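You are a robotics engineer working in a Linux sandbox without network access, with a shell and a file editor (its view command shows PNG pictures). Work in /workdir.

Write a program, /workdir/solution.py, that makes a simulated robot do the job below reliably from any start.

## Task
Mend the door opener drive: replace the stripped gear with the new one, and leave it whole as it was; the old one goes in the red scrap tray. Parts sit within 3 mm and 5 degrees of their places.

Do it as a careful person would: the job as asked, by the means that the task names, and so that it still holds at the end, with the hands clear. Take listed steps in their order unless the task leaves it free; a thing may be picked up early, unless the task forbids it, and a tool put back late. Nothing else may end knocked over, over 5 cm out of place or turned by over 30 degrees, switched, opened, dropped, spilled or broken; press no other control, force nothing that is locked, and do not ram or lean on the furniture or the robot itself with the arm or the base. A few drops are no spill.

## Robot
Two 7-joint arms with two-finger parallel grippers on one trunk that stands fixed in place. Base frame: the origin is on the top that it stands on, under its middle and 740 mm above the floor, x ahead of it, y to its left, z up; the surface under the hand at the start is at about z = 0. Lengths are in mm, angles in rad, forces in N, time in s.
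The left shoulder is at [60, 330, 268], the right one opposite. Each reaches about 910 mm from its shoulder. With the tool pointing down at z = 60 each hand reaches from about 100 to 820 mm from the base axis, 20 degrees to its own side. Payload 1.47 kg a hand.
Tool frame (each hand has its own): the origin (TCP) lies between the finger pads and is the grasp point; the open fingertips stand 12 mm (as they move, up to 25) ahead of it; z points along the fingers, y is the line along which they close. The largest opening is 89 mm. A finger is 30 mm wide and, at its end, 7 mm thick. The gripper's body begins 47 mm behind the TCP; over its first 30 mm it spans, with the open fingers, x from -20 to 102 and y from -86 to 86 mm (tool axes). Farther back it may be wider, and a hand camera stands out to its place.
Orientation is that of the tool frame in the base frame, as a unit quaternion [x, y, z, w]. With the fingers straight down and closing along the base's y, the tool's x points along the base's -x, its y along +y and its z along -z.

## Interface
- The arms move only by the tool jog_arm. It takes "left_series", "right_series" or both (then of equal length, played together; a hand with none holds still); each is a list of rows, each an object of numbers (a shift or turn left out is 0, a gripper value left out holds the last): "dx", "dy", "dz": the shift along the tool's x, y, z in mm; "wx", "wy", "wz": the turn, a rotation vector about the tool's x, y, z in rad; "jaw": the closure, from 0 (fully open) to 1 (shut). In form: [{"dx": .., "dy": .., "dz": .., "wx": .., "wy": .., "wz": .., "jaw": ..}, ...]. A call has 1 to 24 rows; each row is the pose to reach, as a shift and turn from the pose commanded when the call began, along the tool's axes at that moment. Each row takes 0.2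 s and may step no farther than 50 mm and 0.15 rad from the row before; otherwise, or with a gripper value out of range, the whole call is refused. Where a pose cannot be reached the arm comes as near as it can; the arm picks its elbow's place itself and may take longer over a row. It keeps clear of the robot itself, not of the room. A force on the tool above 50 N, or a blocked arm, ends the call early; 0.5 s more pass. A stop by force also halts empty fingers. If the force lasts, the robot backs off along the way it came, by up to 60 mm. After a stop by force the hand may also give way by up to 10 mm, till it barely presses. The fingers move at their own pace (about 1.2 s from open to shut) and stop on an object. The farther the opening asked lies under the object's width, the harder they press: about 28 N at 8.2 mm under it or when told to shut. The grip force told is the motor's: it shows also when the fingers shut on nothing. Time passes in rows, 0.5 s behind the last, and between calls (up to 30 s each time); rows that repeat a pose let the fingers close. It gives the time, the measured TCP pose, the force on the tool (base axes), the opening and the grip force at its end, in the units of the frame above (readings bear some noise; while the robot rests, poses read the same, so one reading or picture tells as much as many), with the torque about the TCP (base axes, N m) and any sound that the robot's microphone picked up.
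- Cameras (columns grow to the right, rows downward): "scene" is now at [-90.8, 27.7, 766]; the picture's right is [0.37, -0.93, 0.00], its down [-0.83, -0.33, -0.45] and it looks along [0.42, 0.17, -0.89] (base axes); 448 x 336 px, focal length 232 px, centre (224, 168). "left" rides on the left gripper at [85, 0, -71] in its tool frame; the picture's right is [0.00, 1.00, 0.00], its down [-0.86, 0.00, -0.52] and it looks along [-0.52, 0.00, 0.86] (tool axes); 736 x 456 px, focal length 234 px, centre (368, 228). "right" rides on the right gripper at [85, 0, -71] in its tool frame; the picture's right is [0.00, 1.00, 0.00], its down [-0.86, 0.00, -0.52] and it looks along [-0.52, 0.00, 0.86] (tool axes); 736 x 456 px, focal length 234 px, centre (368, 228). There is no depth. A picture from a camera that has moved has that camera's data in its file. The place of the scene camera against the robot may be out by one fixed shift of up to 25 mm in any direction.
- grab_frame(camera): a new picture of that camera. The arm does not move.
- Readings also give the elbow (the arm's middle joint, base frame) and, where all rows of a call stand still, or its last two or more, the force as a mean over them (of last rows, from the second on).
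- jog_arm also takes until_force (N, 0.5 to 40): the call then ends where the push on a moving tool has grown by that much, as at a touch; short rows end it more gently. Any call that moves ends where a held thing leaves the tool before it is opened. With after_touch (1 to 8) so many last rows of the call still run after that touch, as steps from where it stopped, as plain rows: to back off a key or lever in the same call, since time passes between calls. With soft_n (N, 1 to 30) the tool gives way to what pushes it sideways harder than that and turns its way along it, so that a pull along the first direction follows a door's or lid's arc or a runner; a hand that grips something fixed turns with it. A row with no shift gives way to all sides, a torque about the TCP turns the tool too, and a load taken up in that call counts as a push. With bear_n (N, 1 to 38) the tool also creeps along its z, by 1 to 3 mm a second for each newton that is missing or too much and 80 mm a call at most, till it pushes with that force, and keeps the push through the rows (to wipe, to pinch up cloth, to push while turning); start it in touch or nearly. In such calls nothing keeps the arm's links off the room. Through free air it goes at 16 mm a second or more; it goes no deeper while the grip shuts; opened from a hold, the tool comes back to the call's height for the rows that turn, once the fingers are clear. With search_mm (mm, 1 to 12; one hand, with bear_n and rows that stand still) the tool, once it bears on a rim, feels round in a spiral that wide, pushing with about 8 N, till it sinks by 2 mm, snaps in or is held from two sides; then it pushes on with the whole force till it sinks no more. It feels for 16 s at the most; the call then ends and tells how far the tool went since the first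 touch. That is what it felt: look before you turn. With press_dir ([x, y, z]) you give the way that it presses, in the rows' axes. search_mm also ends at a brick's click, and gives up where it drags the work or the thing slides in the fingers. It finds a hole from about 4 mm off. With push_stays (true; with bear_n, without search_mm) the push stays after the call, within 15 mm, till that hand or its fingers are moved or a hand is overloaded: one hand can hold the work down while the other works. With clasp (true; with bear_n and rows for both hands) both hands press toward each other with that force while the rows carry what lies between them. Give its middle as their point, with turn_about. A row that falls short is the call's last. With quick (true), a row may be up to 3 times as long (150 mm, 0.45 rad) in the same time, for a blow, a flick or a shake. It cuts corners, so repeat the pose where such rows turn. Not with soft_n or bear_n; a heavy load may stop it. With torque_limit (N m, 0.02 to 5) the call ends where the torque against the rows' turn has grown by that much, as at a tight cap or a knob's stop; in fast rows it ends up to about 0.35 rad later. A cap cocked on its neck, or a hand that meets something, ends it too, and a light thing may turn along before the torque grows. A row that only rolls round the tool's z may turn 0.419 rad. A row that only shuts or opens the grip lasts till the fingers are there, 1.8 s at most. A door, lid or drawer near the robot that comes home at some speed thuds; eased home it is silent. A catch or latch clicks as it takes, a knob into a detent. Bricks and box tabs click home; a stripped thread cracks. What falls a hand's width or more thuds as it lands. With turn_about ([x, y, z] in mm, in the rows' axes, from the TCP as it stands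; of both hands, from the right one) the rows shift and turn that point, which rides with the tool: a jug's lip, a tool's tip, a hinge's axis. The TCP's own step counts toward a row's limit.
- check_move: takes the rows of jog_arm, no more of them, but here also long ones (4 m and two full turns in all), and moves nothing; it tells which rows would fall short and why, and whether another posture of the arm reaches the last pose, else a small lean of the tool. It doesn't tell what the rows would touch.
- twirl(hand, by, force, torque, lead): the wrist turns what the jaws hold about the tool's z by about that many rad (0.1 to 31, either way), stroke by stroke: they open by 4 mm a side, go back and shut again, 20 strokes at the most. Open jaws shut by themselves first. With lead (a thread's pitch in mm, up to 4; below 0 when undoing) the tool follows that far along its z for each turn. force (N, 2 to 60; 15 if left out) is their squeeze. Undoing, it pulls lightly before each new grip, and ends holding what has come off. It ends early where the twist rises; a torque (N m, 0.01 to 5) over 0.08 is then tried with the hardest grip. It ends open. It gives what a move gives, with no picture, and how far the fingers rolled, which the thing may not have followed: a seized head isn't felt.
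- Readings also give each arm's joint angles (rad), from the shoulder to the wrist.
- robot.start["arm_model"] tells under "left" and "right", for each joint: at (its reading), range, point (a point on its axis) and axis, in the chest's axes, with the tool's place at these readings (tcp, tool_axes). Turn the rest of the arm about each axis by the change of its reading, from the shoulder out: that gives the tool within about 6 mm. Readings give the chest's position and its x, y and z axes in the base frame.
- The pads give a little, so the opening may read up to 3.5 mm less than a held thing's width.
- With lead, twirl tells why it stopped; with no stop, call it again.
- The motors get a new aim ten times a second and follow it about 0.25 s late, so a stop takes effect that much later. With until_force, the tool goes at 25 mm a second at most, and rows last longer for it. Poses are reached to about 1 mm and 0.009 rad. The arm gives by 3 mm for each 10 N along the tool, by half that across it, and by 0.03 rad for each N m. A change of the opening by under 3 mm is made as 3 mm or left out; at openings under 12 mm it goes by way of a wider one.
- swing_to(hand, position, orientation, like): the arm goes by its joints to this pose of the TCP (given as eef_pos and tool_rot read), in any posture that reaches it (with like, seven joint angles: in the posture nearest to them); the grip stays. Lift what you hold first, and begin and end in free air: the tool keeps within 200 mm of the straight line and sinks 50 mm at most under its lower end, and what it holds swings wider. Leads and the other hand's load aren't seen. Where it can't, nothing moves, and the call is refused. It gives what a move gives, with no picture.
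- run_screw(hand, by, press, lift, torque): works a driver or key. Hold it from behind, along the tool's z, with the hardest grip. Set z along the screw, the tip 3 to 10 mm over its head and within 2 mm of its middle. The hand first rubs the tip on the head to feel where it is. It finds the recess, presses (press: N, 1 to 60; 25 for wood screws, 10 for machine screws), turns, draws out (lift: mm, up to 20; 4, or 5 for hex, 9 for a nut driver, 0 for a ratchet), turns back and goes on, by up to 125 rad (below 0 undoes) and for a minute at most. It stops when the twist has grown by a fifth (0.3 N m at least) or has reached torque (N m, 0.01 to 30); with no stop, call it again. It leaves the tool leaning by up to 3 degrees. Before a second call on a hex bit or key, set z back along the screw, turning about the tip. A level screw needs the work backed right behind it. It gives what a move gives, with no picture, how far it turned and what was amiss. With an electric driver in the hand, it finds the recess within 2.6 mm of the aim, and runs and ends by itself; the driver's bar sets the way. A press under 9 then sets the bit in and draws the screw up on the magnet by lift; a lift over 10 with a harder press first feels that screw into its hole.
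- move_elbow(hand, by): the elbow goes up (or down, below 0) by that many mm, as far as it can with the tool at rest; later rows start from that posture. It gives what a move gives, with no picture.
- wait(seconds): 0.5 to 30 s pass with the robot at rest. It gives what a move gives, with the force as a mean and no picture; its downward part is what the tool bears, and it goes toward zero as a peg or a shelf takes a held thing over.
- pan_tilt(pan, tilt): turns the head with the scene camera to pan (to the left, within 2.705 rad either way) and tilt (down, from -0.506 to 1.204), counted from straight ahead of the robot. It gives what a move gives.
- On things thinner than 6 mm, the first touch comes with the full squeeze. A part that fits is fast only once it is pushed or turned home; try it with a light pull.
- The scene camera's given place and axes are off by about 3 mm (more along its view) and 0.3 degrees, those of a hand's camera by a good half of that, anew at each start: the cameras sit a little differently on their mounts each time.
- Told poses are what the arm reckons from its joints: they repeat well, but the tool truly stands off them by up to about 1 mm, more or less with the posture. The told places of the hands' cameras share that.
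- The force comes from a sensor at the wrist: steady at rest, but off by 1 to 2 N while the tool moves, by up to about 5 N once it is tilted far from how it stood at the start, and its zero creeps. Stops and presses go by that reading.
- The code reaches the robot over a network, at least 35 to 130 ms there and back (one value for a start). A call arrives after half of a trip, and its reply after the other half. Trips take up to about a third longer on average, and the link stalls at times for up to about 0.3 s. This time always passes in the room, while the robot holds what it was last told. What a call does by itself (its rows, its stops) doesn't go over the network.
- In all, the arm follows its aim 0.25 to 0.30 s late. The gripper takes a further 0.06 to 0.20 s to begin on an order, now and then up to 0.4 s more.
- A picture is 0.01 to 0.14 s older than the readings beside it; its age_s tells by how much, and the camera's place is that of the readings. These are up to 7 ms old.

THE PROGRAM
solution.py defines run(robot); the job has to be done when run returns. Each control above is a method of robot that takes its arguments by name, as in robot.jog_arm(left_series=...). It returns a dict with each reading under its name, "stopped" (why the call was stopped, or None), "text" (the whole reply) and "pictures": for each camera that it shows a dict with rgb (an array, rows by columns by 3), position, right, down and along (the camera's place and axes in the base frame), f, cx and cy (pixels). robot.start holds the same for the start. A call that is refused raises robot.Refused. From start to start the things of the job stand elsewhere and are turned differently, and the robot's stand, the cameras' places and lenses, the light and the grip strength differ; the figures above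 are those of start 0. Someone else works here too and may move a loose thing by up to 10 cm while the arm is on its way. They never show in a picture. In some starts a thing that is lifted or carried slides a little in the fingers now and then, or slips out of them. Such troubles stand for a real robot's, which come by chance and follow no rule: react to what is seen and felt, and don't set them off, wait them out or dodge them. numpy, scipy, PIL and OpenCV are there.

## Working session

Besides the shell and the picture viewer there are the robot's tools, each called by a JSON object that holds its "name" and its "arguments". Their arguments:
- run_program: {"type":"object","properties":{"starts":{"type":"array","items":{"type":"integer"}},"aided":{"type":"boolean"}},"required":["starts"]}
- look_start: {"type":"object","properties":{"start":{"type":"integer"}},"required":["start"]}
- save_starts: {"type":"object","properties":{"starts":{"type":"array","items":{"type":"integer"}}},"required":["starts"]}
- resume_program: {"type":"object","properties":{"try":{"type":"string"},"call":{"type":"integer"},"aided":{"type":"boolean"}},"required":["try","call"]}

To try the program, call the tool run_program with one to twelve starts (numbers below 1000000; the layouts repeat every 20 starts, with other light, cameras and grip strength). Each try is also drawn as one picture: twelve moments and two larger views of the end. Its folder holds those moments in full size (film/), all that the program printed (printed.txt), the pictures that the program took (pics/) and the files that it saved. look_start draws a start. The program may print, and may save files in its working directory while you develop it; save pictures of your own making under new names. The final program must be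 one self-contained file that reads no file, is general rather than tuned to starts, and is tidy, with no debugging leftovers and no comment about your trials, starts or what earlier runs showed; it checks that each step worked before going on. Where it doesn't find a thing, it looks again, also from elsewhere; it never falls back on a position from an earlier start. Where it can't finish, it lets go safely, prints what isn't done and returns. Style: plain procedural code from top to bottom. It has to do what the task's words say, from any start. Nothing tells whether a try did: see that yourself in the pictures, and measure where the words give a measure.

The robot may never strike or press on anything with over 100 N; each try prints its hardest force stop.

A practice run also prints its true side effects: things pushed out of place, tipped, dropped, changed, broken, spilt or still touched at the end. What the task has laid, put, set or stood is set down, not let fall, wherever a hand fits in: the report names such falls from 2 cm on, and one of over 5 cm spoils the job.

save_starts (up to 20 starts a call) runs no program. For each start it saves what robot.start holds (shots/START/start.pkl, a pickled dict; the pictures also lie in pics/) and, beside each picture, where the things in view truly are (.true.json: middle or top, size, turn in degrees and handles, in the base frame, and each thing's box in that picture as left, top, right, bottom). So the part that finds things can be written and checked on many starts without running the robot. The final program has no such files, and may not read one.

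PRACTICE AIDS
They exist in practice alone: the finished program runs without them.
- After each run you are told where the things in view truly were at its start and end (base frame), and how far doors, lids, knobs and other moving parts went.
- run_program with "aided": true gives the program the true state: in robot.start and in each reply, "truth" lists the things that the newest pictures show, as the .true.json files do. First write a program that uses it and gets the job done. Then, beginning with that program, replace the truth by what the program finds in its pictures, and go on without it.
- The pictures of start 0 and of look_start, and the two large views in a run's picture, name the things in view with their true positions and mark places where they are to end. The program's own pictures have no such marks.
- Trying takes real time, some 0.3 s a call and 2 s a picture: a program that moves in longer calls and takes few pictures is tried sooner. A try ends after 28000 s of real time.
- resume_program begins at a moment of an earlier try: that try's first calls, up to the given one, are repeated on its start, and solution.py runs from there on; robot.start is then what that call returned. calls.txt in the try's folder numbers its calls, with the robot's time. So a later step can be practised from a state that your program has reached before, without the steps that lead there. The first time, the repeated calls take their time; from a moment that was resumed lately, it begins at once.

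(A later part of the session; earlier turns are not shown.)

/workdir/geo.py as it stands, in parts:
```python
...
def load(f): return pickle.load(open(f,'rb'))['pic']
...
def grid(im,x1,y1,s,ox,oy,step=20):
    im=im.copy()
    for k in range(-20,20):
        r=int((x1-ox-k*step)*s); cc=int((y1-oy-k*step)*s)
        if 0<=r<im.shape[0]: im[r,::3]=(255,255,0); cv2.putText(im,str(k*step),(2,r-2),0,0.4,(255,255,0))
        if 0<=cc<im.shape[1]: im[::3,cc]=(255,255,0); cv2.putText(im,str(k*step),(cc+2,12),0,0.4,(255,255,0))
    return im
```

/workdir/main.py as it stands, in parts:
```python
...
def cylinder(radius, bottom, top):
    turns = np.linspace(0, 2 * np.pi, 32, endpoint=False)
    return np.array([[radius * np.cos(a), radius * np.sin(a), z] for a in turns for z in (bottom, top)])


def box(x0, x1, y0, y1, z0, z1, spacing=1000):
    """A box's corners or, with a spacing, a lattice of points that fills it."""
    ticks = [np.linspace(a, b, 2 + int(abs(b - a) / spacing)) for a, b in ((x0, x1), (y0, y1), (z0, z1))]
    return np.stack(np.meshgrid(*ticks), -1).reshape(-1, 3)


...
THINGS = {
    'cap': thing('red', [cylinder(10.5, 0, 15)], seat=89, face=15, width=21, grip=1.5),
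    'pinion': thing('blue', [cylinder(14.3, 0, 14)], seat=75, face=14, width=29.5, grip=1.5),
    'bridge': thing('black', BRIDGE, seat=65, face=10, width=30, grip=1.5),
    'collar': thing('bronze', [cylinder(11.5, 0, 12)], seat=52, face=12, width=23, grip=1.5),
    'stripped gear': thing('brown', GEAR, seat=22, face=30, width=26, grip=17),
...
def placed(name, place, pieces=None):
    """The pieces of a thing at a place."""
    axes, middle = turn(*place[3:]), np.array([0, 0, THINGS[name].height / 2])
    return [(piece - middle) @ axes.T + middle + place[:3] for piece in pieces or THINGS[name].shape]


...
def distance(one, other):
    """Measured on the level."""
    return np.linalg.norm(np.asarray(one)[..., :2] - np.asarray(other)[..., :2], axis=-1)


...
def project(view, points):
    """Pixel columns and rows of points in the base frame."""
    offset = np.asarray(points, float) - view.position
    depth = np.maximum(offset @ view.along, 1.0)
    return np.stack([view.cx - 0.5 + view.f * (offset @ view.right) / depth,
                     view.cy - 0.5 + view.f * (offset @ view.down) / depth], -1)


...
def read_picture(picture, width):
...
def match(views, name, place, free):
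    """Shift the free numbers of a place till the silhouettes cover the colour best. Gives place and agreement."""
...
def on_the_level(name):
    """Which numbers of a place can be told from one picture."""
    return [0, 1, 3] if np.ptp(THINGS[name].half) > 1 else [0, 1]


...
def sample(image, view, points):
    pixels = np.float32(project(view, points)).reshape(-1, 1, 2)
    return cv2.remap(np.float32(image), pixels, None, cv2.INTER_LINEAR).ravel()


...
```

{"name": "run_program", "arguments": {"starts": [55,45,44,53,59,42,40,41,43,46,47,48], "aided": true}}

```text
start 55: the program ran to its end; ended at 427 s after 288 calls; force stops 0; side effects: none; picture: runs/018_start55/film.png
truly, at the start (base frame, mm): new gear middle [469.0, 255.0, 15.0], turned -111.0 degrees; blue limit pinion middle [380.0, 0.0, 82.0], turned -90.0 degrees; bearing bridge middle [380.0, 0.0, 75.0], turned -90.0 degrees; red shaft cap middle [380.0, 0.0, 97.0], turned -90.0 degrees; stripped gear middle [380.0, 0.0, 37.0], turned -90.0 degrees; scrap tray top [261.0, -323.0, 4.0], turned -71.0 degrees; red scrap tray middle [261.0, -323.0, 13.0], turned -71.0 degrees; leaflet middle [654.0, 72.0, 133.0], turned -93.0 degrees
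truly, at the end (base frame, mm): new gear middle [380.0, 0.0, 37.0], turned -137.0 degrees; blue limit pinion middle [380.0, 0.0, 82.0], turned -45.0 degrees; bearing bridge middle [380.0, 0.0, 75.0], turned -90.0 degrees; red shaft cap middle [380.0, 0.0, 97.0], turned -90.0 degrees; stripped gear middle [251.0, -299.0, 19.0], turned -108.0 degrees; scrap tray top [261.0, -323.0, 4.0], turned -71.0 degrees; leaflet middle [654.0, 72.0, 133.0], turned -93.0 degrees; red scrap tray middle [261.0, -323.0, 13.0], turned -71.0 degrees
@45 the pinion slipped out of the fingers
The drive is mended, and the stripped gear lies in the tray.

start 45: the program ran to its end; ended at 446 s after 285 calls; force stops 0; side effects: none; picture: runs/018_start45/film.png
truly, at the start (base frame, mm): new gear middle [351.0, 359.0, 15.0], turned -125.0 degrees; blue limit pinion middle [330.0, 50.0, 82.0], turned -90.0 degrees; bearing bridge middle [330.0, 50.0, 75.0], turned -90.0 degrees; red shaft cap middle [330.0, 50.0, 97.0], turned -90.0 degrees; stripped gear middle [330.0, 50.0, 37.0], turned -90.0 degrees; scrap tray top [335.0, -312.0, 4.0], turned -56.0 degrees; leaflet middle [536.0, 170.0, 133.0], turned -87.0 degrees; red scrap tray middle [335.0, -312.0, 13.0], turned -56.0 degrees
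truly, at the end (base frame, mm): new gear middle [330.0, 50.0, 37.0], turned -178.0 degrees; blue limit pinion middle [330.0, 50.0, 82.0], turned -90.0 degrees; bearing bridge middle [330.0, 50.0, 75.0], turned -90.0 degrees; red shaft cap middle [330.0, 50.0, 97.0], turned -90.0 degrees; stripped gear middle [334.0, -313.0, 19.0], turned 118.0 degrees; scrap tray top [335.0, -312.0, 4.0], turned -56.0 degrees; leaflet middle [536.0, 170.0, 133.0], turned -87.0 degrees; red scrap tray middle [335.0, -312.0, 13.0], turned -56.0 degrees
The drive is mended, and the stripped gear lies in the tray.

start 44: the program ran to its end; ended at 436 s after 288 calls; force stops 0; side effects: none; picture: runs/018_start44/film.png
truly, at the start (base frame, mm): new gear middle [181.0, 217.0, 15.0], turned 52.0 degrees; blue limit pinion middle [330.0, 150.0, 82.0], turned -90.0 degrees; bearing bridge middle [330.0, 150.0, 75.0], turned -90.0 degrees; red shaft cap middle [330.0, 150.0, 97.0], turned -90.0 degrees; stripped gear middle [330.0, 150.0, 37.0], turned -90.0 degrees; scrap tray top [343.0, -215.0, 4.0], turned -111.0 degrees; leaflet middle [548.0, 83.0, 133.0], turned -90.0 degrees; red scrap tray middle [343.0, -215.0, 13.0], turned -111.0 degrees
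truly, at the end (base frame, mm): new gear middle [330.0, 150.0, 37.0], turned 20.0 degrees; blue limit pinion middle [330.0, 150.0, 82.0], turned -90.0 degrees; bearing bridge middle [330.0, 150.0, 75.0], turned -90.0 degrees; red shaft cap middle [330.0, 150.0, 97.0], turned -90.0 degrees; stripped gear middle [345.0, -213.0, 19.0], turned -103.0 degrees; scrap tray top [343.0, -215.0, 4.0], turned -111.0 degrees; leaflet middle [548.0, 83.0, 133.0], turned -90.0 degrees; red scrap tray middle [343.0, -215.0, 13.0], turned -111.0 degrees
The drive is mended, and the stripped gear lies in the tray.

start 53: the program ran to its end; ended at 466 s after 291 calls; force stops 0; side effects: none; picture: runs/018_start53/film.png
truly, at the start (base frame, mm): new gear middle [181.0, 203.0, 15.0], turned 171.0 degrees; blue limit pinion middle [330.0, 200.0, 82.0], turned -90.0 degrees; bearing bridge middle [330.0, 200.0, 75.0], turned -90.0 degrees; red shaft cap middle [330.0, 200.0, 97.0], turned -90.0 degrees; stripped gear middle [330.0, 200.0, 37.0], turned -90.0 degrees; scrap tray top [169.0, 1.0, 4.0], turned -67.0 degrees; leaflet middle [589.0, 119.0, 133.0], turned -88.0 degrees; red scrap tray middle [169.0, 1.0, 13.0], turned -67.0 degrees
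truly, at the end (base frame, mm): new gear middle [330.0, 200.0, 37.0], turned 157.0 degrees; blue limit pinion middle [330.0, 200.0, 82.0], turned -91.0 degrees; bearing bridge middle [330.0, 200.0, 75.0], turned -90.0 degrees; red shaft cap middle [330.0, 200.0, 97.0], turned -90.0 degrees; stripped gear middle [170.0, 0.0, 19.0], turned -111.0 degrees; scrap tray top [169.0, 1.0, 4.0], turned -67.0 degrees; leaflet middle [589.0, 119.0, 133.0], turned -88.0 degrees; red scrap tray middle [169.0, 1.0, 13.0], turned -67.0 degrees
The drive is mended, and the stripped gear lies in the tray.

start 59: the program ran to its end; ended at 504 s after 342 calls; force stops 0; side effects: none; picture: runs/018_start59/film.png
truly, at the start (base frame, mm): new gear middle [213.0, 244.0, 15.0], turned 102.0 degrees; blue limit pinion middle [380.0, 100.0, 82.0], turned -90.0 degrees; bearing bridge middle [380.0, 100.0, 75.0], turned -90.0 degrees; red shaft cap middle [380.0, 100.0, 97.0], turned -90.0 degrees; stripped gear middle [380.0, 100.0, 37.0], turned -90.0 degrees; scrap tray top [273.0, -198.0, 4.0], turned -99.0 degrees; leaflet middle [649.0, 159.0, 133.0], turned -93.0 degrees; red scrap tray middle [273.0, -198.0, 13.0], turned -99.0 degrees
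truly, at the end (base frame, mm): new gear middle [380.0, 100.0, 37.0], turned 73.0 degrees; blue limit pinion middle [380.0, 100.0, 82.0], turned -92.0 degrees; bearing bridge middle [380.0, 100.0, 75.0], turned -90.0 degrees; red shaft cap middle [380.0, 100.0, 97.0], turned -90.0 degrees; stripped gear middle [275.0, -196.0, 19.0], turned -108.0 degrees; scrap tray top [273.0, -198.0, 4.0], turned -99.0 degrees; leaflet middle [649.0, 159.0, 133.0], turned -93.0 degrees; red scrap tray middle [273.0, -198.0, 13.0], turned -99.0 degrees
@232 the pinion is no longer where it was
The drive is mended, and the stripped gear lies in the tray.

start 42: the program ran to its end; ended at 428 s after 267 calls; force stops 0; side effects: none; picture: runs/018_start42/film.png
truly, at the start (base frame, mm): new gear middle [306.0, 555.0, 15.0], turned -43.0 degrees; blue limit pinion middle [280.0, 300.0, 82.0], turned -90.0 degrees; bearing bridge middle [280.0, 300.0, 75.0], turned -90.0 degrees; red shaft cap middle [280.0, 300.0, 97.0], turned -90.0 degrees; stripped gear middle [280.0, 300.0, 37.0], turned -90.0 degrees; scrap tray top [330.0, -58.0, 4.0], turned -124.0 degrees; red scrap tray middle [330.0, -58.0, 13.0], turned -124.0 degrees; leaflet middle [511.0, 302.0, 133.0], turned -83.0 degrees; ear defenders middle [550.0, 850.0, 41.0], turned -70.0 degrees
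truly, at the end (base frame, mm): new gear middle [280.0, 300.0, 37.0], turned -129.0 degrees; blue limit pinion middle [280.0, 300.0, 82.0], turned -90.0 degrees; bearing bridge middle [280.0, 300.0, 75.0], turned -90.0 degrees; red shaft cap middle [280.0, 300.0, 97.0], turned -90.0 degrees; stripped gear middle [330.0, -56.0, 19.0], turned -95.0 degrees; scrap tray top [330.0, -58.0, 4.0], turned -124.0 degrees; leaflet middle [511.0, 302.0, 133.0], turned -83.0 degrees; red scrap tray middle [330.0, -58.0, 13.0], turned -124.0 degrees
The drive is mended, and the stripped gear lies in the tray.

start 40: the program ran to its end; ended at 409 s after 261 calls; force stops 0; side effects: none; picture: runs/018_start40/film.png
truly, at the start (base frame, mm): new gear middle [361.0, 436.0, 15.0], turned 72.0 degrees; blue limit pinion middle [380.0, 250.0, 82.0], turned -90.0 degrees; bearing bridge middle [380.0, 250.0, 75.0], turned -90.0 degrees; red shaft cap middle [380.0, 250.0, 97.0], turned -90.0 degrees; stripped gear middle [380.0, 250.0, 37.0], turned -90.0 degrees; scrap tray top [261.0, -35.0, 4.0], turned -121.0 degrees; leaflet middle [641.0, 255.0, 133.0], turned -93.0 degrees; red scrap tray middle [261.0, -35.0, 13.0], turned -121.0 degrees
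truly, at the end (base frame, mm): new gear middle [380.0, 250.0, 37.0], turned 73.0 degrees; blue limit pinion middle [380.0, 250.0, 82.0], turned -90.0 degrees; bearing bridge middle [380.0, 250.0, 75.0], turned -90.0 degrees; red shaft cap middle [380.0, 250.0, 97.0], turned -90.0 degrees; stripped gear middle [261.0, -34.0, 19.0], turned -101.0 degrees; scrap tray top [261.0, -35.0, 4.0], turned -121.0 degrees; leaflet middle [641.0, 255.0, 133.0], turned -93.0 degrees; red scrap tray middle [261.0, -35.0, 13.0], turned -121.0 degrees
The drive is mended, and the stripped gear lies in the tray.

start 41: the program ran to its end; ended at 411 s after 253 calls; force stops 0; side effects: none; picture: runs/018_start41/film.png
truly, at the start (base frame, mm): new gear middle [423.0, 243.0, 15.0], turned -30.0 degrees; blue limit pinion middle [380.0, 0.0, 82.0], turned -90.0 degrees; bearing bridge middle [380.0, 0.0, 75.0], turned -90.0 degrees; red shaft cap middle [380.0, 0.0, 97.0], turned -90.0 degrees; stripped gear middle [380.0, 0.0, 37.0], turned -90.0 degrees; scrap tray top [227.0, -231.0, 4.0], turned -76.0 degrees; red scrap tray middle [227.0, -231.0, 13.0], turned -76.0 degrees; leaflet middle [617.0, 37.0, 133.0], turned -88.0 degrees
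truly, at the end (base frame, mm): new gear middle [380.0, -1.0, 37.0], turned -61.0 degrees; blue limit pinion middle [380.0, 0.0, 82.0], turned -91.0 degrees; bearing bridge middle [380.0, 0.0, 75.0], turned -90.0 degrees; red shaft cap middle [380.0, 0.0, 97.0], turned -91.0 degrees; stripped gear middle [226.0, -235.0, 19.0], turned -113.0 degrees; scrap tray top [227.0, -231.0, 4.0], turned -76.0 degrees; leaflet middle [617.0, 37.0, 133.0], turned -88.0 degrees; red scrap tray middle [227.0, -231.0, 13.0], turned -76.0 degrees
The drive is mended, and the stripped gear lies in the tray.

start 43: the program ran to its end; ended at 426 s after 269 calls; force stops 0; side effects: none; picture: runs/018_start43/film.png
truly, at the start (base frame, mm): new gear middle [338.0, 488.0, 15.0], turned -161.0 degrees; blue limit pinion middle [380.0, 300.0, 82.0], turned -90.0 degrees; bearing bridge middle [380.0, 300.0, 75.0], turned -90.0 degrees; red shaft cap middle [380.0, 300.0, 97.0], turned -90.0 degrees; stripped gear middle [380.0, 300.0, 37.0], turned -90.0 degrees; scrap tray top [434.0, -49.0, 4.0], turned -110.0 degrees; red scrap tray middle [434.0, -49.0, 13.0], turned -110.0 degrees; leaflet middle [595.0, 318.0, 133.0], turned -91.0 degrees
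truly, at the end (base frame, mm): new gear middle [380.0, 299.0, 37.0], turned -158.0 degrees; blue limit pinion middle [380.0, 300.0, 82.0], turned -90.0 degrees; bearing bridge middle [380.0, 300.0, 75.0], turned -90.0 degrees; red shaft cap middle [380.0, 300.0, 97.0], turned -89.0 degrees; stripped gear middle [436.0, -48.0, 19.0], turned -85.0 degrees; scrap tray top [434.0, -49.0, 4.0], turned -110.0 degrees; leaflet middle [595.0, 318.0, 133.0], turned -91.0 degrees; red scrap tray middle [434.0, -49.0, 13.0], turned -110.0 degrees
The drive is mended, and the stripped gear lies in the tray.

start 46: the program ran to its end; ended at 1025 s after 720 calls; force stops 0; side effects: none; picture: runs/018_start46/film.png
truly, at the start (base frame, mm): new gear middle [489.0, 219.0, 15.0], turned -77.0 degrees; blue limit pinion middle [380.0, 0.0, 82.0], turned -90.0 degrees; bearing bridge middle [380.0, 0.0, 75.0], turned -90.0 degrees; red shaft cap middle [380.0, 0.0, 97.0], turned -90.0 degrees; stripped gear middle [380.0, 0.0, 37.0], turned -90.0 degrees; scrap tray top [228.0, -202.0, 4.0], turned -70.0 degrees; leaflet middle [656.0, -75.0, 133.0], turned -90.0 degrees; red scrap tray middle [228.0, -202.0, 13.0], turned -70.0 degrees
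truly, at the end (base frame, mm): bronze thrust collar middle [195.0, -22.0, 6.0], turned -108.0 degrees; stripped gear middle [229.0, -201.0, 19.0], turned -112.0 degrees; scrap tray top [228.0, -202.0, 4.0], turned -70.0 degrees; red scrap tray middle [228.0, -202.0, 13.0], turned -70.0 degrees
@141 the collar is no longer where it was
@181 the collar is no longer where it was
@210 the collar is no longer where it was
@235 the collar is no longer where it was
@264 the collar is no longer where it was
@290 the collar is no longer where it was
@321 the collar is no longer where it was
@393 the collar is no longer where it was
@429 the collar is no longer where it was
@468 the collar is no longer where it was
@507 the collar is no longer where it was
@584 the collar is no longer where it was
@623 the collar is no longer where it was
@662 the collar is no longer where it was
@692 the collar is no longer where it was
@718 the collar is no longer where it was
@718 Stopped: the collar could not be brought to the shaft. Not done: collar to the shaft, bridge to the shaft, pinion to the shaft, cap to the shaft

start 47: the program ran to its end; ended at 404 s after 257 calls; force stops 0; side effects: none; picture: runs/018_start47/film.png
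truly, at the start (base frame, mm): new gear middle [425.0, 261.0, 15.0], turned -15.0 degrees; blue limit pinion middle [380.0, 0.0, 82.0], turned -90.0 degrees; bearing bridge middle [380.0, 0.0, 75.0], turned -90.0 degrees; red shaft cap middle [380.0, 0.0, 97.0], turned -90.0 degrees; stripped gear middle [380.0, 0.0, 37.0], turned -90.0 degrees; scrap tray top [186.0, -196.0, 4.0], turned -107.0 degrees; leaflet middle [606.0, 67.0, 133.0], turned -89.0 degrees; red scrap tray middle [186.0, -196.0, 13.0], turned -107.0 degrees
truly, at the end (base frame, mm): new gear middle [380.0, 0.0, 37.0], turned -55.0 degrees; blue limit pinion middle [380.0, -1.0, 82.0], turned -90.0 degrees; bearing bridge middle [380.0, 0.0, 75.0], turned -90.0 degrees; red shaft cap middle [380.0, 0.0, 97.0], turned -90.0 degrees; stripped gear middle [184.0, -196.0, 19.0], turned -116.0 degrees; scrap tray top [186.0, -196.0, 4.0], turned -107.0 degrees; leaflet middle [606.0, 67.0, 133.0], turned -89.0 degrees; red scrap tray middle [186.0, -196.0, 13.0], turned -107.0 degrees
The drive is mended, and the stripped gear lies in the tray.

start 48: the program ran to its end; ended at 404 s after 265 calls; force stops 0; side effects: none; picture: runs/018_start48/film.png
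truly, at the start (base frame, mm): new gear middle [446.0, 272.0, 15.0], turned -134.0 degrees; blue limit pinion middle [380.0, 100.0, 82.0], turned -90.0 degrees; bearing bridge middle [380.0, 100.0, 75.0], turned -90.0 degrees; red shaft cap middle [380.0, 100.0, 97.0], turned -90.0 degrees; stripped gear middle [380.0, 100.0, 37.0], turned -90.0 degrees; scrap tray top [335.0, -248.0, 4.0], turned -114.0 degrees; red scrap tray middle [335.0, -248.0, 13.0], turned -114.0 degrees; leaflet middle [659.0, 122.0, 133.0], turned -88.0 degrees
truly, at the end (base frame, mm): new gear middle [380.0, 100.0, 37.0], turned -135.0 degrees; blue limit pinion middle [380.0, 100.0, 82.0], turned -90.0 degrees; bearing bridge middle [380.0, 100.0, 75.0], turned -90.0 degrees; red shaft cap middle [380.0, 100.0, 97.0], turned -74.0 degrees; stripped gear middle [328.0, -242.0, 19.0], turned -99.0 degrees; scrap tray top [335.0, -248.0, 4.0], turned -114.0 degrees; leaflet middle [659.0, 122.0, 133.0], turned -88.0 degrees; red scrap tray middle [335.0, -248.0, 13.0], turned -114.0 degrees
@59 the bridge slipped out of the fingers
The drive is mended, and the stripped gear lies in the tray.
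```

```bash
cd /workdir
grep -n "== collar shaft" -A 60 runs/018_start46/log.txt | cut -c1-200 | head -90
```

```text
149:== collar shaft
150-   hold left (array([ 195.3,  -22.3,   26.5, -108.9,    0. ]), 23, np.float64(0.0))
151-139 218.8 travel<pick_up l [194.6 -21.3 152.1] F [ 0.2 -0.1  0.1] w 40.2  
152-140 219.6 settle<travel<pick_up l [196.  -22.4 152. ] F [ 0.3 -0.2  0.3] w 40.2  
153-141 PIC look_for<look_again true [195.0, -22.0, 6.0] [0.0, 12.0] tilt 0 yaw -108.0  
154-!! Setback the collar is no longer where it was
155-142 PIC _peek true [195.0, -22.0, 6.0] [0.0, 12.0] tilt 0 yaw -108.0  
156-143 221.1 jaws<recover l [196.1 -22.4 152. ] F [ 0.2 -0.3  0.1] w 47.6  
157-145 222.8 travel<search<recover l [195.7 -22.6 201.7] F [0.3 0.  0.3] w 88.5  
158-146 PIC look_for<search true [195.0, -22.0, 6.0] [0.0, 12.0] tilt 0 yaw -108.0  
159-148 224.9 travel<views_around<examine l [ 247.9 -161.4  151.9] F [0.1 0.  0.5] w 88.5  
160-149 228.7 lower<views_around<examine l [ 248.3 -161.3   89.1] F [-0.1  0.   0. ] w 88.5  
161-150 PIC look_for<views_around true [195.0, -22.0, 6.0] [0.0, 12.0] tilt 0 yaw -108.0  
162-152 230.4 rise<travel<views_around l [ 247.6 -161.3  151.5] F [ 0.1 -0.4  0.2] w 88.5  
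163-153 233.8 travel<views_around<examine l [ 275.8 -218.1  150.4] F [0.2 0.1 0.4] w 88.5  
164-154 234.6 settle<travel<views_around l [ 276.6 -219.3  152.8] F [ 0.2 -0.1  0.3] w 88.5  
165-155 235.5 settle<travel<views_around l [ 274.3 -217.9  152.4] F [0.  0.1 0.1] w 88.5  
166-156 239.3 lower<views_around<examine l [ 275.  -217.8   89.7] F [ 0.  -0.1  0.2] w 88.5  
167-157 PIC look_for<views_around   
168-159 241.0 rise<travel<views_around l [ 275.4 -218.1  151.8] F [0.6 0.1 0.3] w 88.5  
169-160 245.2 travel<views_around<examine l [ 217.7 -245.7  152.1] F [0.5 0.  0.3] w 88.5  
170-161 PIC look_for<views_around true [195.0, -22.0, 6.0] [0.0, 12.0] tilt 0 yaw -108.0  
171-   DUMP collar ([195.0, -22.0, 6.0], [0.0, 12.0], 0, -108.0)
172-   examine collar [ 233.  -203.9    0.  -108.9    0. ]
173-   examined [ 230.5 -202.1    4.  -108.9    0. ] 0.61
174-163 247.3 travel<views_around<examine l [ 216.7 -244.6  152. ] F [0.3 0.1 0.2] w 88.5  
175-164 248.1 settle<travel<views_around l [ 217.1 -246.4  151.8] F [ 0.1 -0.2  0.4] w 88.5  
176-165 PIC look_for<views_around true [195.0, -22.0, 6.0] [0.0, 12.0] tilt 0 yaw -108.0  
177-167 251.8 travel<views_around<examine l [ 274.7 -217.8  151.6] F [0.3 0.  0.4] w 88.5  
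178-168 255.6 lower<views_around<examine l [ 274.6 -218.2   89.6] F [ 0.3 -0.2  0.2] w 88.5  
179-169 PIC look_for<views_around true [195.0, -22.0, 6.0] [0.0, 12.0] tilt 0 yaw -108.0  
180-171 257.3 rise<travel<views_around l [ 274.  -218.   151.7] F [ 0.2 -0.3  0.4] w 88.5  
181-172 260.7 travel<views_around<examine l [ 246.1 -160.5  151.9] F [ 0.1 -0.2  0.4] w 88.5  
182-173 264.5 lower<views_around<examine l [ 246.1 -160.7   89.6] F [ 0.4 -0.1  0.5] w 88.5  
183-174 PIC look_for<views_around true [195.0, -22.0, 6.0] [0.0, 12.0] tilt 0 yaw -108.0  
184-   DUMP collar ([195.0, -22.0, 6.0], [0.0, 12.0], 0, -108.0)
185-   examine collar [ 232.  -203.1    0.  -108.9    0. ]
186-   examined [ 230.6 -202.8    4.  -108.9    0. ] 0.66
187-   hold left (array([ 230.6, -202.8,   30.5, -108.9,    0. ]), 23, np.float64(0.0))
188-176 266.6 rise<travel<pick_up l [ 246.5 -161.   151.8] F [0.5 0.2 0.7] w 88.5  
189-177 267.6 travel<pick_up l [ 230.5 -202.9  151.3] F [ 0.  -0.3  0.3] w 40.2  
190-178 PIC look_for<look_again   
191-   seen collar [ 230.6 -202.8    4.  -108.9    0. ]
192-179 268.5 pick_up l [ 230.3 -202.7  151.5] F [0.1 0.  0.3] w 40.9  
193-180 274.0 lower<pick_up l [ 230.3 -202.9   58.2] F [ 0.1 -0.1  0.4] w 40.9  
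194-181 PIC look_for<look_again   
195-!! Setback the collar is no longer where it was
196-182 PIC _peek   
197-183 275.5 jaws<recover l [ 230.2 -202.9   58. ] F [0.3 0.  0.2] w 48.6  
198-184 277.1 rise<recover l [ 230.8 -202.8  152.2] F [ 0.3 -0.2  0.2] w 48.6  
199-186 278.2 travel<search<recover l [ 230.5 -203.3  201.9] F [0.2 0.2 0.2] w 88.5  
200-187 PIC look_for<search true [195.0, -22.0, 6.0] [0.0, 12.0] tilt 0 yaw -108.0  
201-188 check left hand would fall short: row 19, 20, 21, 22, 23, 24 (row 19: the arm would meet the robot's body; short by 2.0 mm and 1.937 rad; another posture of the arm r
202-190 280.0 travel<search<recover l [ 279.7 -160.3  319.2] F [0.  0.2 0.2] w 88.9  
203-191 PIC look_for<search true [195.0, -22.0, 6.0] [0.0, 12.0] tilt 0 yaw -108.0  
204-193 282.5 travel<views_around<examine l [210.7  22.9 152.5] F [-0.1  0.2  0. ] w 88.9  
205-194 286.4 lower<views_around<examine l [210.   22.7  90.2] F [ 0.  -0.3  0.1] w 88.5  
206-195 PIC look_for<views_around true [195.0, -22.0, 6.0] [0.0, 12.0] tilt 0 yaw -108.0  
207-197 288.1 rise<travel<views_around l [209.7  22.9 152.7] F [ 0.2 -0.1  0.1] w 88.9  
208-198 291.5 travel<views_around<examine l [238.4 -34.6 152.2] F [0.4 0.2 0.2] w 88.9  
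209-199 295.3 lower<views_around<examine l [237.8 -34.3  90.1] F [ 0.2 -0.2  0.3] w 88.9  
```

```bash
cd /workdir && cat tv.py | head -60; cat mont.py; cat > tmp/c1.py <<'E'
import sys, pickle, numpy as np, cv2
sys.path.insert(0,'/workdir')
import main as M
def ld(f):
    d=pickle.load(open(f,'rb'))
    return M.read_picture(d['pic'], d['last'][d['hand']+'_grip_width']), d
if __name__=='__main__':
    out=[]
    for n in sys.argv[4:]:
        v,d=ld(f'{sys.argv[1]}/v{n}.pkl')
        name=sys.argv[2]; pl=np.array(eval(sys.argv[3]),float)
        p,fit=M.match([v],name,pl,M.on_the_level(name))
        c=M.project(v,pl[:3]+[0,0,6]).astype(int)
        r=45
        x0,y0=max(0,c[0]-r),max(0,c[1]-r)
        crop=v.rgb[y0:y0+2*r,x0:x0+2*r]
        m=v.masks[M.THINGS[name].colour][y0:y0+2*r,x0:x0+2*r]
        print(n,p.round(1),round(fit,2))
        a=cv2.resize(crop,(360,360),interpolation=cv2.INTER_NEAREST); b=cv2.resize(np.dstack([m*255]*3).astype(np.uint8),(360,360),interpolation=cv2.INTER_NEAREST)
        out.append(np.vstack([a,b]))
    cv2.imwrite('/workdir/tmp/o.png',np.hstack(out)[:,:,::-1])
E
python3 tmp/c1.py runs/018_start46 collar "[195,-22,0,0,0]" 141 146 195 200
```

```text
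import glob,pickle,sys,time
exec(''.join(open(f).read() for f in sorted(glob.glob('/workdir/src/[a-y]_*.py'))))
np.set_printoptions(suppress=True,precision=1,linewidth=220)
TN={'cap':'red shaft cap','pinion':'blue limit pinion','bridge':'bearing bridge','collar':'bronze thrust collar','stripped gear':'stripped gear','new gear':'new gear','tray':'red scrap tray'}
def ld(f):
    d=pickle.load(open(f,'rb')); t=d['truth']; t=t.get('things',t) if isinstance(t,dict) else t
    h=d.get('hand','left')
    return read_picture(d['pic'],d['last'][h+'_grip_width']),{x['name']:x for x in (t or [])},d['last']
def tp(T,n):
    x=T.get(TN[n]); return None if x is None else np.array([*x['centre'][:2],x['foot_top_z'][0],x['yaw']])
def paint(v):
    im=np.zeros_like(v.rgb)+np.uint8([255,0,255])
    for k,c in dict(mat=(0,110,0),white=(255,255,255),black=(40,40,40),brown=(150,90,30),bronze=(255,230,0),red=(255,0,0),blue=(0,60,255)).items(): im[v.masks[k]]=c
    cs=cv2.findContours(v.hidden.astype(np.uint8),cv2.RETR_EXTERNAL,cv2.CHAIN_APPROX_SIMPLE)[0]
    cv2.drawContours(im,cs,-1,(0,255,255),1); return im
if __name__=='__main__':
    ims=[paint(ld(f)[0]) for f in sys.argv[1:]]
    while len(ims)%3: ims.append(ims[0]*0)
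    M=np.vstack([np.hstack(ims[i:i+3]) for i in range(0,len(ims),3)])
    cv2.imwrite('tmp/m.png',cv2.resize(M[:,:,::-1],None,fx=0.8,fy=0.8,interpolation=cv2.INTER_AREA))
import sys
from PIL import Image, ImageDraw
def mont(files, out, cols=2, scale=1.0, crop=None, rot=False):
    ims=[]
    for f in files:
        im=Image.open(f).convert('RGB')
        if crop: im=im.crop(crop)
        if rot: im=im.rotate(180)
        if scale!=1: im=im.resize((int(im.width*scale),int(im.height*scale)),Image.LANCZOS)
        ImageDraw.Draw(im).text((3,3),'/'.join(f.split('/')[-2:]),fill=(255,255,0))
        ims.append(im)
    w=max(i.width for i in ims);h=max(i.height for i in ims)
    rows=(len(ims)+cols-1)//cols
    M=Image.new('RGB',(w*cols,h*rows))
    for i,im in enumerate(ims): M.paste(im,((i%cols)*w,(i//cols)*h))
    M.save(out)
if __name__=='__main__':
    import argparse
    a=argparse.ArgumentParser(); a.add_argument('files',nargs='+'); a.add_argument('-o',default='tmp/m.png'); a.add_argument('-c',type=int,default=2); a.add_argument('-s',type=float,default=1); a.add_argument('--crop'); a.add_argument('-r',action='store_true')
    x=a.parse_args(); mont(x.files,x.o,x.c,x.s,tuple(map(int,x.crop.split(','))) if x.crop else None,x.r)
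141 [196.7 -21.4   0.    0.    0. ] 0.26
146 [197.1 -21.4   0.    0.    0. ] 0.35
195 [194.9 -23.9   0.    0.    0. ] 0.95
200 [193.4 -22.6   0.    0.    0. ] 0.96
```

View /workdir/tmp/o.png

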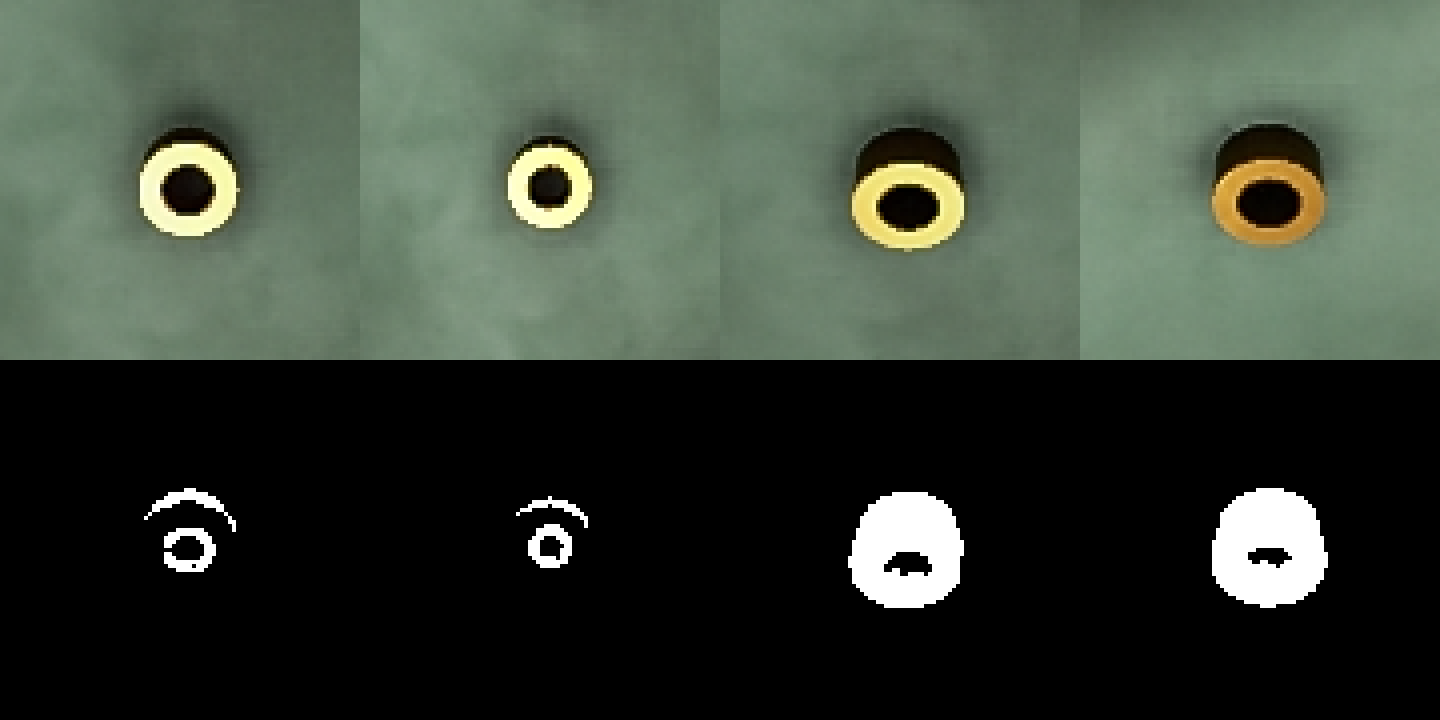

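View /workdir/runs/018_start46/v141.png

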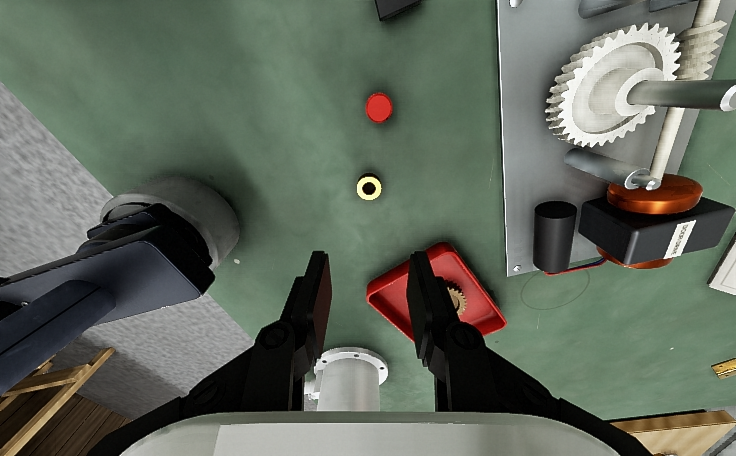

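```bash
cd /workdir && cat > tmp/c2.py <<'E'
import sys, pickle, numpy as np, cv2, glob, os
from multiprocessing import Pool
sys.path.insert(0,'/workdir')
import main as M
TN={'cap':'red shaft cap','pinion':'blue limit pinion','bridge':'bearing bridge','collar':'bronze thrust collar','stripped gear':'stripped gear','new gear':'new gear'}
def one(f):
    d=pickle.load(open(f,'rb')); t=d['truth']; t=t.get('things',t) if isinstance(t,dict) else t
    if not t: return []
    h=d.get('hand','left')
    v=M.read_picture(d['pic'], d['last'][h+'_grip_width']); T={x['name']:x for x in t}; out=[]
    for n,tn in TN.items():
        x=T.get(tn)
        if not x or x.get('tilt',0)!=0 or x['foot_top_z'][0]>1: continue
        pl=np.array([*x['centre'][:2],0,x['yaw'],0.])
        if np.linalg.norm(pl[:2]-v.position[:2])>130 or v.position[2]>300: continue
        px=M.project(v,np.vstack(M.placed(n,pl))).astype(int)
        if px.min()<5 or px[:,0].max()>730 or px[:,1].max()>450 or v.hidden[px[:,1],px[:,0]].mean()>0.05: continue
        p,fit=M.match([v],n,pl,M.on_the_level(n))
        top=None
        if n=='collar':
            ring=M.placed(n,p,[M.cylinder(9,12,12)])[0]
            top=[np.median(M.sample(v.rgb[...,k],v,ring)) for k in range(3)]+list(np.median(v.rgb[v.masks['mat']],axis=0))
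        out.append((f,n,fit,float(M.distance(p,pl)),pl.tolist(),top))
    return out
if __name__=='__main__':
    fs=sorted(f for r in sys.argv[1:] for f in glob.glob(f'/workdir/runs/{r}_start*/v*.pkl'))
    print(len(fs))
    with Pool(os.cpu_count()) as P: R=[r for o in P.map(one,fs,chunksize=8) for r in o]
    pickle.dump(R,open('/workdir/tmp/c2.pkl','wb'))
    for n in TN:
        a=[r for r in R if r[1]==n]; f=np.array([r[2] for r in a]); e=np.array([r[3] for r in a])
        print(n,len(a),'fit pct',np.percentile(f,[0,1,5,25,50]).round(2),'err',np.percentile(e,[50,95,100]).round(1))
        for r in sorted(a,key=lambda r:r[2])[:6]: print('    ',r[0][14:],round(r[2],2),round(r[3],1),r[5] and np.round(r[5]))
E
nproc; time OMP_NUM_THREADS=1 python3 tmp/c2.py 013 014 018
```

```text
2
1672
cap 143 fit pct [0.87 0.88 0.9  0.92 0.94] err [1.2 2.7 3.2]
     018_start41/v228.pkl 0.87 0.9 None
     018_start55/v258.pkl 0.88 0.9 None
     018_start55/v254.pkl 0.88 1.4 None
     018_start43/v243.pkl 0.89 0.5 None
     013_start43/v186.pkl 0.89 1.4 None
     018_start41/v224.pkl 0.9 0.7 None
pinion 102 fit pct [0.1  0.31 0.46 0.9  0.92] err [ 1.5  3.6 10.5]
     018_start59/v238.pkl 0.1 10.5 None
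     013_start59/v181.pkl 0.31 2.7 None
     013_start59/v218.pkl 0.32 3.0 None
     013_start59/v290.pkl 0.34 2.5 None
     013_start59/v253.pkl 0.35 3.4 None
     018_start59/v277.pkl 0.46 2.8 None
bridge 61 fit pct [0.89 0.9  0.91 0.93 0.94] err [1.6 4.6 4.9]
     013_start43/v091.pkl 0.89 4.6 None
     013_start43/v094.pkl 0.91 4.9 None
     018_start41/v166.pkl 0.91 2.6 None
     018_start41/v162.pkl 0.91 1.5 None
     014_start44/v178.pkl 0.91 4.8 None
     018_start44/v193.pkl 0.92 4.5 None
collar 187 fit pct [0.11 0.11 0.15 0.38 0.92] err [2.3 6.3 7.8]
     013_start55/v103.pkl 0.11 6.0 [ 89.  94.  74.  75. 100.  85.]
     013_start55/v077.pkl 0.11 6.0 [109. 114.  96.  84. 112.  95.]
     013_start55/v233.pkl 0.11 6.4 [107. 113.  97.  87. 115.  98.]
     013_start55/v133.pkl 0.12 6.2 [119. 125. 101.  86. 115.  98.]
     013_start55/v200.pkl 0.12 5.8 [106. 112.  86.  90. 119. 101.]
     013_start55/v087.pkl 0.12 5.4 [114. 116.  81.  79. 104.  89.]
stripped gear 93 fit pct [0.89 0.89 0.89 0.9  0.94] err [1.1 1.8 2. ]
     018_start45/v102.pkl 0.89 0.8 None
     013_start45/v084.pkl 0.89 0.4 None
     013_start45/v125.pkl 0.89 0.0 None
     013_start45/v142.pkl 0.89 0.3 None
     013_start45/v081.pkl 0.89 0.5 None
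     013_start45/v122.pkl 0.89 0.6 None
new gear 84 fit pct [0.84 0.84 0.86 0.88 0.89] err [1.7 3.8 4.7]
     018_start53/v111.pkl 0.84 3.2 None
     014_start51/v130.pkl 0.84 0.9 None
     018_start42/v111.pkl 0.86 1.7 None
     018_start45/v136.pkl 0.86 1.9 None
     014_start51/v101.pkl 0.86 0.5 None
     014_start51/v150.pkl 0.86 0.8 None
real	0m20.027s
user	0m28.527s
sys	0m10.131s
```

```bash
cd /workdir && cat > tmp/c3.py <<'E'
import sys, pickle, numpy as np, cv2
sys.path.insert(0,'/workdir'); sys.path.insert(0,'/workdir/tmp')
import main as M
from c1 import ld
R=pickle.load(open('tmp/c2.pkl','rb'))
rows=[]
for name in sys.argv[1:]:
    a=sorted([r for r in R if r[1]==name],key=lambda r:r[2]); seen={}; sel=[]
    for r in a:
        k=r[0].split('/')[-2]
        if seen.get(k,0)<2: sel.append(r); seen[k]=seen.get(k,0)+1
    out=[]
    for r in sel[:10]:
        v,d=ld(r[0]); c=M.project(v,np.array(r[4][:3])+[0,0,6]).astype(int); q=int(30*v.f/np.linalg.norm(v.position-r[4][:3]))*(3 if name=='bridge' else 2 if 'gear' in name else 1)
        x0,y0=max(0,c[0]-q),max(0,c[1]-q)
        a_=cv2.resize(v.rgb[y0:y0+2*q,x0:x0+2*q],(150,150),interpolation=cv2.INTER_NEAREST); m=v.masks[M.THINGS[name].colour][y0:y0+2*q,x0:x0+2*q]
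        b=cv2.resize(np.dstack([m*255]*3).astype(np.uint8),(150,150),interpolation=cv2.INTER_NEAREST)
        cv2.putText(b,r[0][14:-4].replace('start','')+' %.2f'%r[2],(2,12),0,0.4,(255,255,0))
        top=M.placed(name,np.array(r[4]),[M.cylinder(9.5,M.THINGS[name].face,M.THINGS[name].face)])[0]
        print(name,r[0][14:],round(r[2],2),[int(np.median(M.sample(v.rgb[...,k],v,top))) for k in range(3)],np.median(v.rgb[v.masks['mat']],axis=0))
        out.append(np.vstack([a_,b]))
    rows.append(np.hstack(out))
cv2.imwrite('tmp/o.png',np.vstack(rows)[:,:,::-1])
E
python3 tmp/c3.py pinion collar cap
```

```text
pinion 018_start59/v238.pkl 0.1 [134, 196, 253] [144. 170. 148.]
pinion 013_start59/v181.pkl 0.31 [127, 194, 254] [161. 189. 166.]
pinion 013_start59/v218.pkl 0.32 [117, 185, 253] [158. 186. 163.]
pinion 018_start59/v277.pkl 0.46 [118, 179, 253] [143. 169. 146.]
pinion 014_start59/v225.pkl 0.62 [112, 168, 254] [148. 174. 152.]
pinion 014_start55/v183.pkl 0.85 [88, 126, 195] [ 86. 109.  95.]
pinion 018_start43/v114.pkl 0.86 [70, 116, 203] [ 82. 102.  97.]
pinion 018_start43/v111.pkl 0.87 [69, 117, 209] [ 88. 108. 103.]
pinion 018_start55/v060.pkl 0.87 [67, 117, 207] [ 78. 101.  87.]
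pinion 013_start43/v120.pkl 0.88 [67, 111, 203] [76. 94. 90.]
collar 013_start55/v103.pkl 0.11 [225, 230, 174] [ 75. 100.  85.]
collar 013_start55/v077.pkl 0.11 [252, 255, 197] [ 84. 112.  95.]
collar 018_start46/v434.pkl 0.23 [255, 254, 203] [119. 146. 120.]
collar 018_start46/v211.pkl 0.25 [255, 255, 196] [103. 124. 103.]
collar 018_start48/v144.pkl 0.56 [254, 253, 162] [102. 124. 105.]
collar 013_start53/v123.pkl 0.81 [223, 163, 55] [102. 119. 100.]
collar 018_start41/v132.pkl 0.82 [235, 228, 142] [ 84. 103.  91.]
collar 013_start42/v112.pkl 0.86 [254, 239, 115] [ 86. 108.  89.]
collar 013_start53/v126.pkl 0.86 [235, 161, 52] [102. 119. 100.]
collar 018_start42/v139.pkl 0.87 [254, 252, 123] [ 90. 111.  93.]
cap 018_start41/v228.pkl 0.87 [108, 72, 69] [77. 94. 83.]
cap 018_start55/v258.pkl 0.88 [122, 64, 60] [ 77. 101.  86.]
cap 018_start55/v254.pkl 0.88 [162, 77, 69] [ 89. 117. 100.]
cap 018_start43/v243.pkl 0.89 [113, 46, 46] [71. 90. 85.]
cap 013_start43/v186.pkl 0.89 [123, 48, 48] [73. 92. 87.]
cap 018_start41/v224.pkl 0.9 [133, 64, 59] [80. 99. 86.]
cap 014_start55/v068.pkl 0.9 [128, 81, 76] [ 82. 107.  92.]
cap 018_start47/v231.pkl 0.9 [111, 73, 71] [76. 98. 86.]
cap 013_start49/v126.pkl 0.9 [193, 84, 75] [108. 125. 106.]
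cap 018_start43/v083.pkl 0.9 [130, 36, 34] [70. 89. 84.]
```

View /workdir/tmp/o.png

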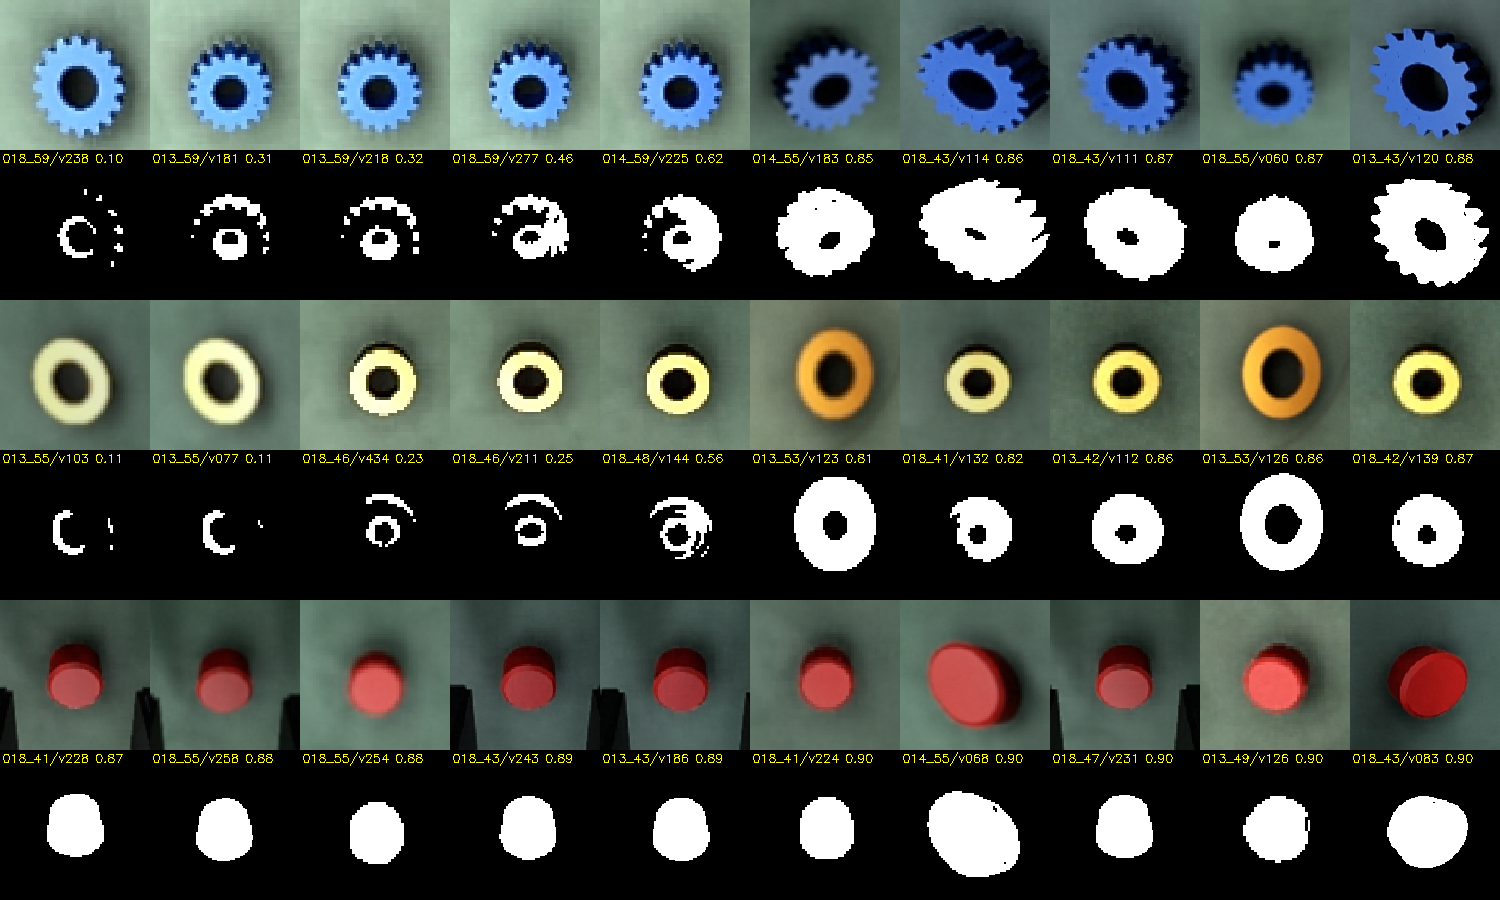

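```bash
cd /workdir && cat > tmp/c4.py <<'E'
import sys, pickle, numpy as np, cv2, glob, os
from multiprocessing import Pool
sys.path.insert(0,'/workdir')
import main as M
TN={'cap':'red shaft cap','pinion':'blue limit pinion','bridge':'bearing bridge','collar':'bronze thrust collar','stripped gear':'stripped gear','new gear':'new gear'}
def one(f):
    d=pickle.load(open(f,'rb')); t=d['truth']; t=t.get('things',t) if isinstance(t,dict) else t
    if not t: return []
    h=d.get('hand','left')
    v=M.read_picture(d['pic'], d['last'][h+'_grip_width']); T={x['name']:x for x in t}; out=[]
    mat=np.median(np.log(v.rgb[v.masks['mat']]+6.),axis=0)
    for n,tn in TN.items():
        x=T.get(tn)
        if not x or x.get('tilt',0)!=0 or x['foot_top_z'][0]>1: continue
        pl=np.array([*x['centre'][:2],0,x['yaw'],0.])
        if np.linalg.norm(pl[:2]-v.position[:2])>200 or v.position[2]>400: continue
        px=M.project(v,np.vstack(M.placed(n,pl))).astype(int)
        if px.min()<5 or px[:,0].max()>730 or px[:,1].max()>450 or v.hidden[px[:,1],px[:,0]].mean()>0.05: continue
        c=M.THINGS[n].colour; M.THINGS[n].colour='not mat'
        p,fit=M.match([v],n,pl,M.on_the_level(n)); M.THINGS[n].colour=c
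        if fit<0.75: continue
        F=M.THINGS[n].face
        rings=[M.cylinder(8.7,F,F)] if n!='bridge' else [M.box(48,60,-10,10,10,10,4)]
        if 'gear' in n: rings.append(M.cylinder(30,12,12))
        for i,ring in enumerate(rings):
            ring=M.placed(n,p,[ring])[0]
            top=np.array([np.median(M.sample(v.rgb[...,k],v,ring)) for k in range(3)])
            r,g,b=np.log(top+6)-mat
            out.append((f,n+str(i),fit,r-g,b-g,(r+g+b)/3,*top))
    return out
if __name__=='__main__':
    fs=sorted(f for r in sys.argv[1:] for f in glob.glob(f'/workdir/runs/{r}_start*/v*.pkl'))
    with Pool(os.cpu_count()) as P: R=[r for o in P.map(one,fs,chunksize=8) for r in o]
    pickle.dump(R,open('/workdir/tmp/c4.pkl','wb'))
    import matplotlib; matplotlib.use('Agg'); import matplotlib.pyplot as plt
    fig,ax=plt.subplots(1,2,figsize=(15,7))
    for n in sorted({r[1] for r in R}):
        a=np.array([r[2:] for r in R if r[1]==n]); print(n,len(a),'notmat fit',np.percentile(a[:,0],[5,50]).round(2))
        ax[0].scatter(a[:,1],a[:,2],s=8,label=n); ax[1].scatter(a[:,1]-a[:,2],a[:,3],s=8)
    ax[0].legend(); ax[0].grid(); ax[1].grid(); ax[0].set_xlabel('red'); ax[0].set_ylabel('blue'); ax[1].set_xlabel('warm'); ax[1].set_ylabel('light'); plt.tight_layout(); plt.savefig('/workdir/tmp/o.png',dpi=90)
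E
time OMP_NUM_THREADS=1 python3 tmp/c4.py 012 013 014 015 016 017 018
```

```text
Traceback (most recent call last):
  File "/workdir/tmp/c4.py", line 35, in <module>
    import matplotlib; matplotlib.use('Agg'); import matplotlib.pyplot as plt
    ^^^^^^^^^^^^^^^^^
ModuleNotFoundError: No module named 'matplotlib'

real	0m39.961s
user	1m2.935s
sys	0m15.075s
```

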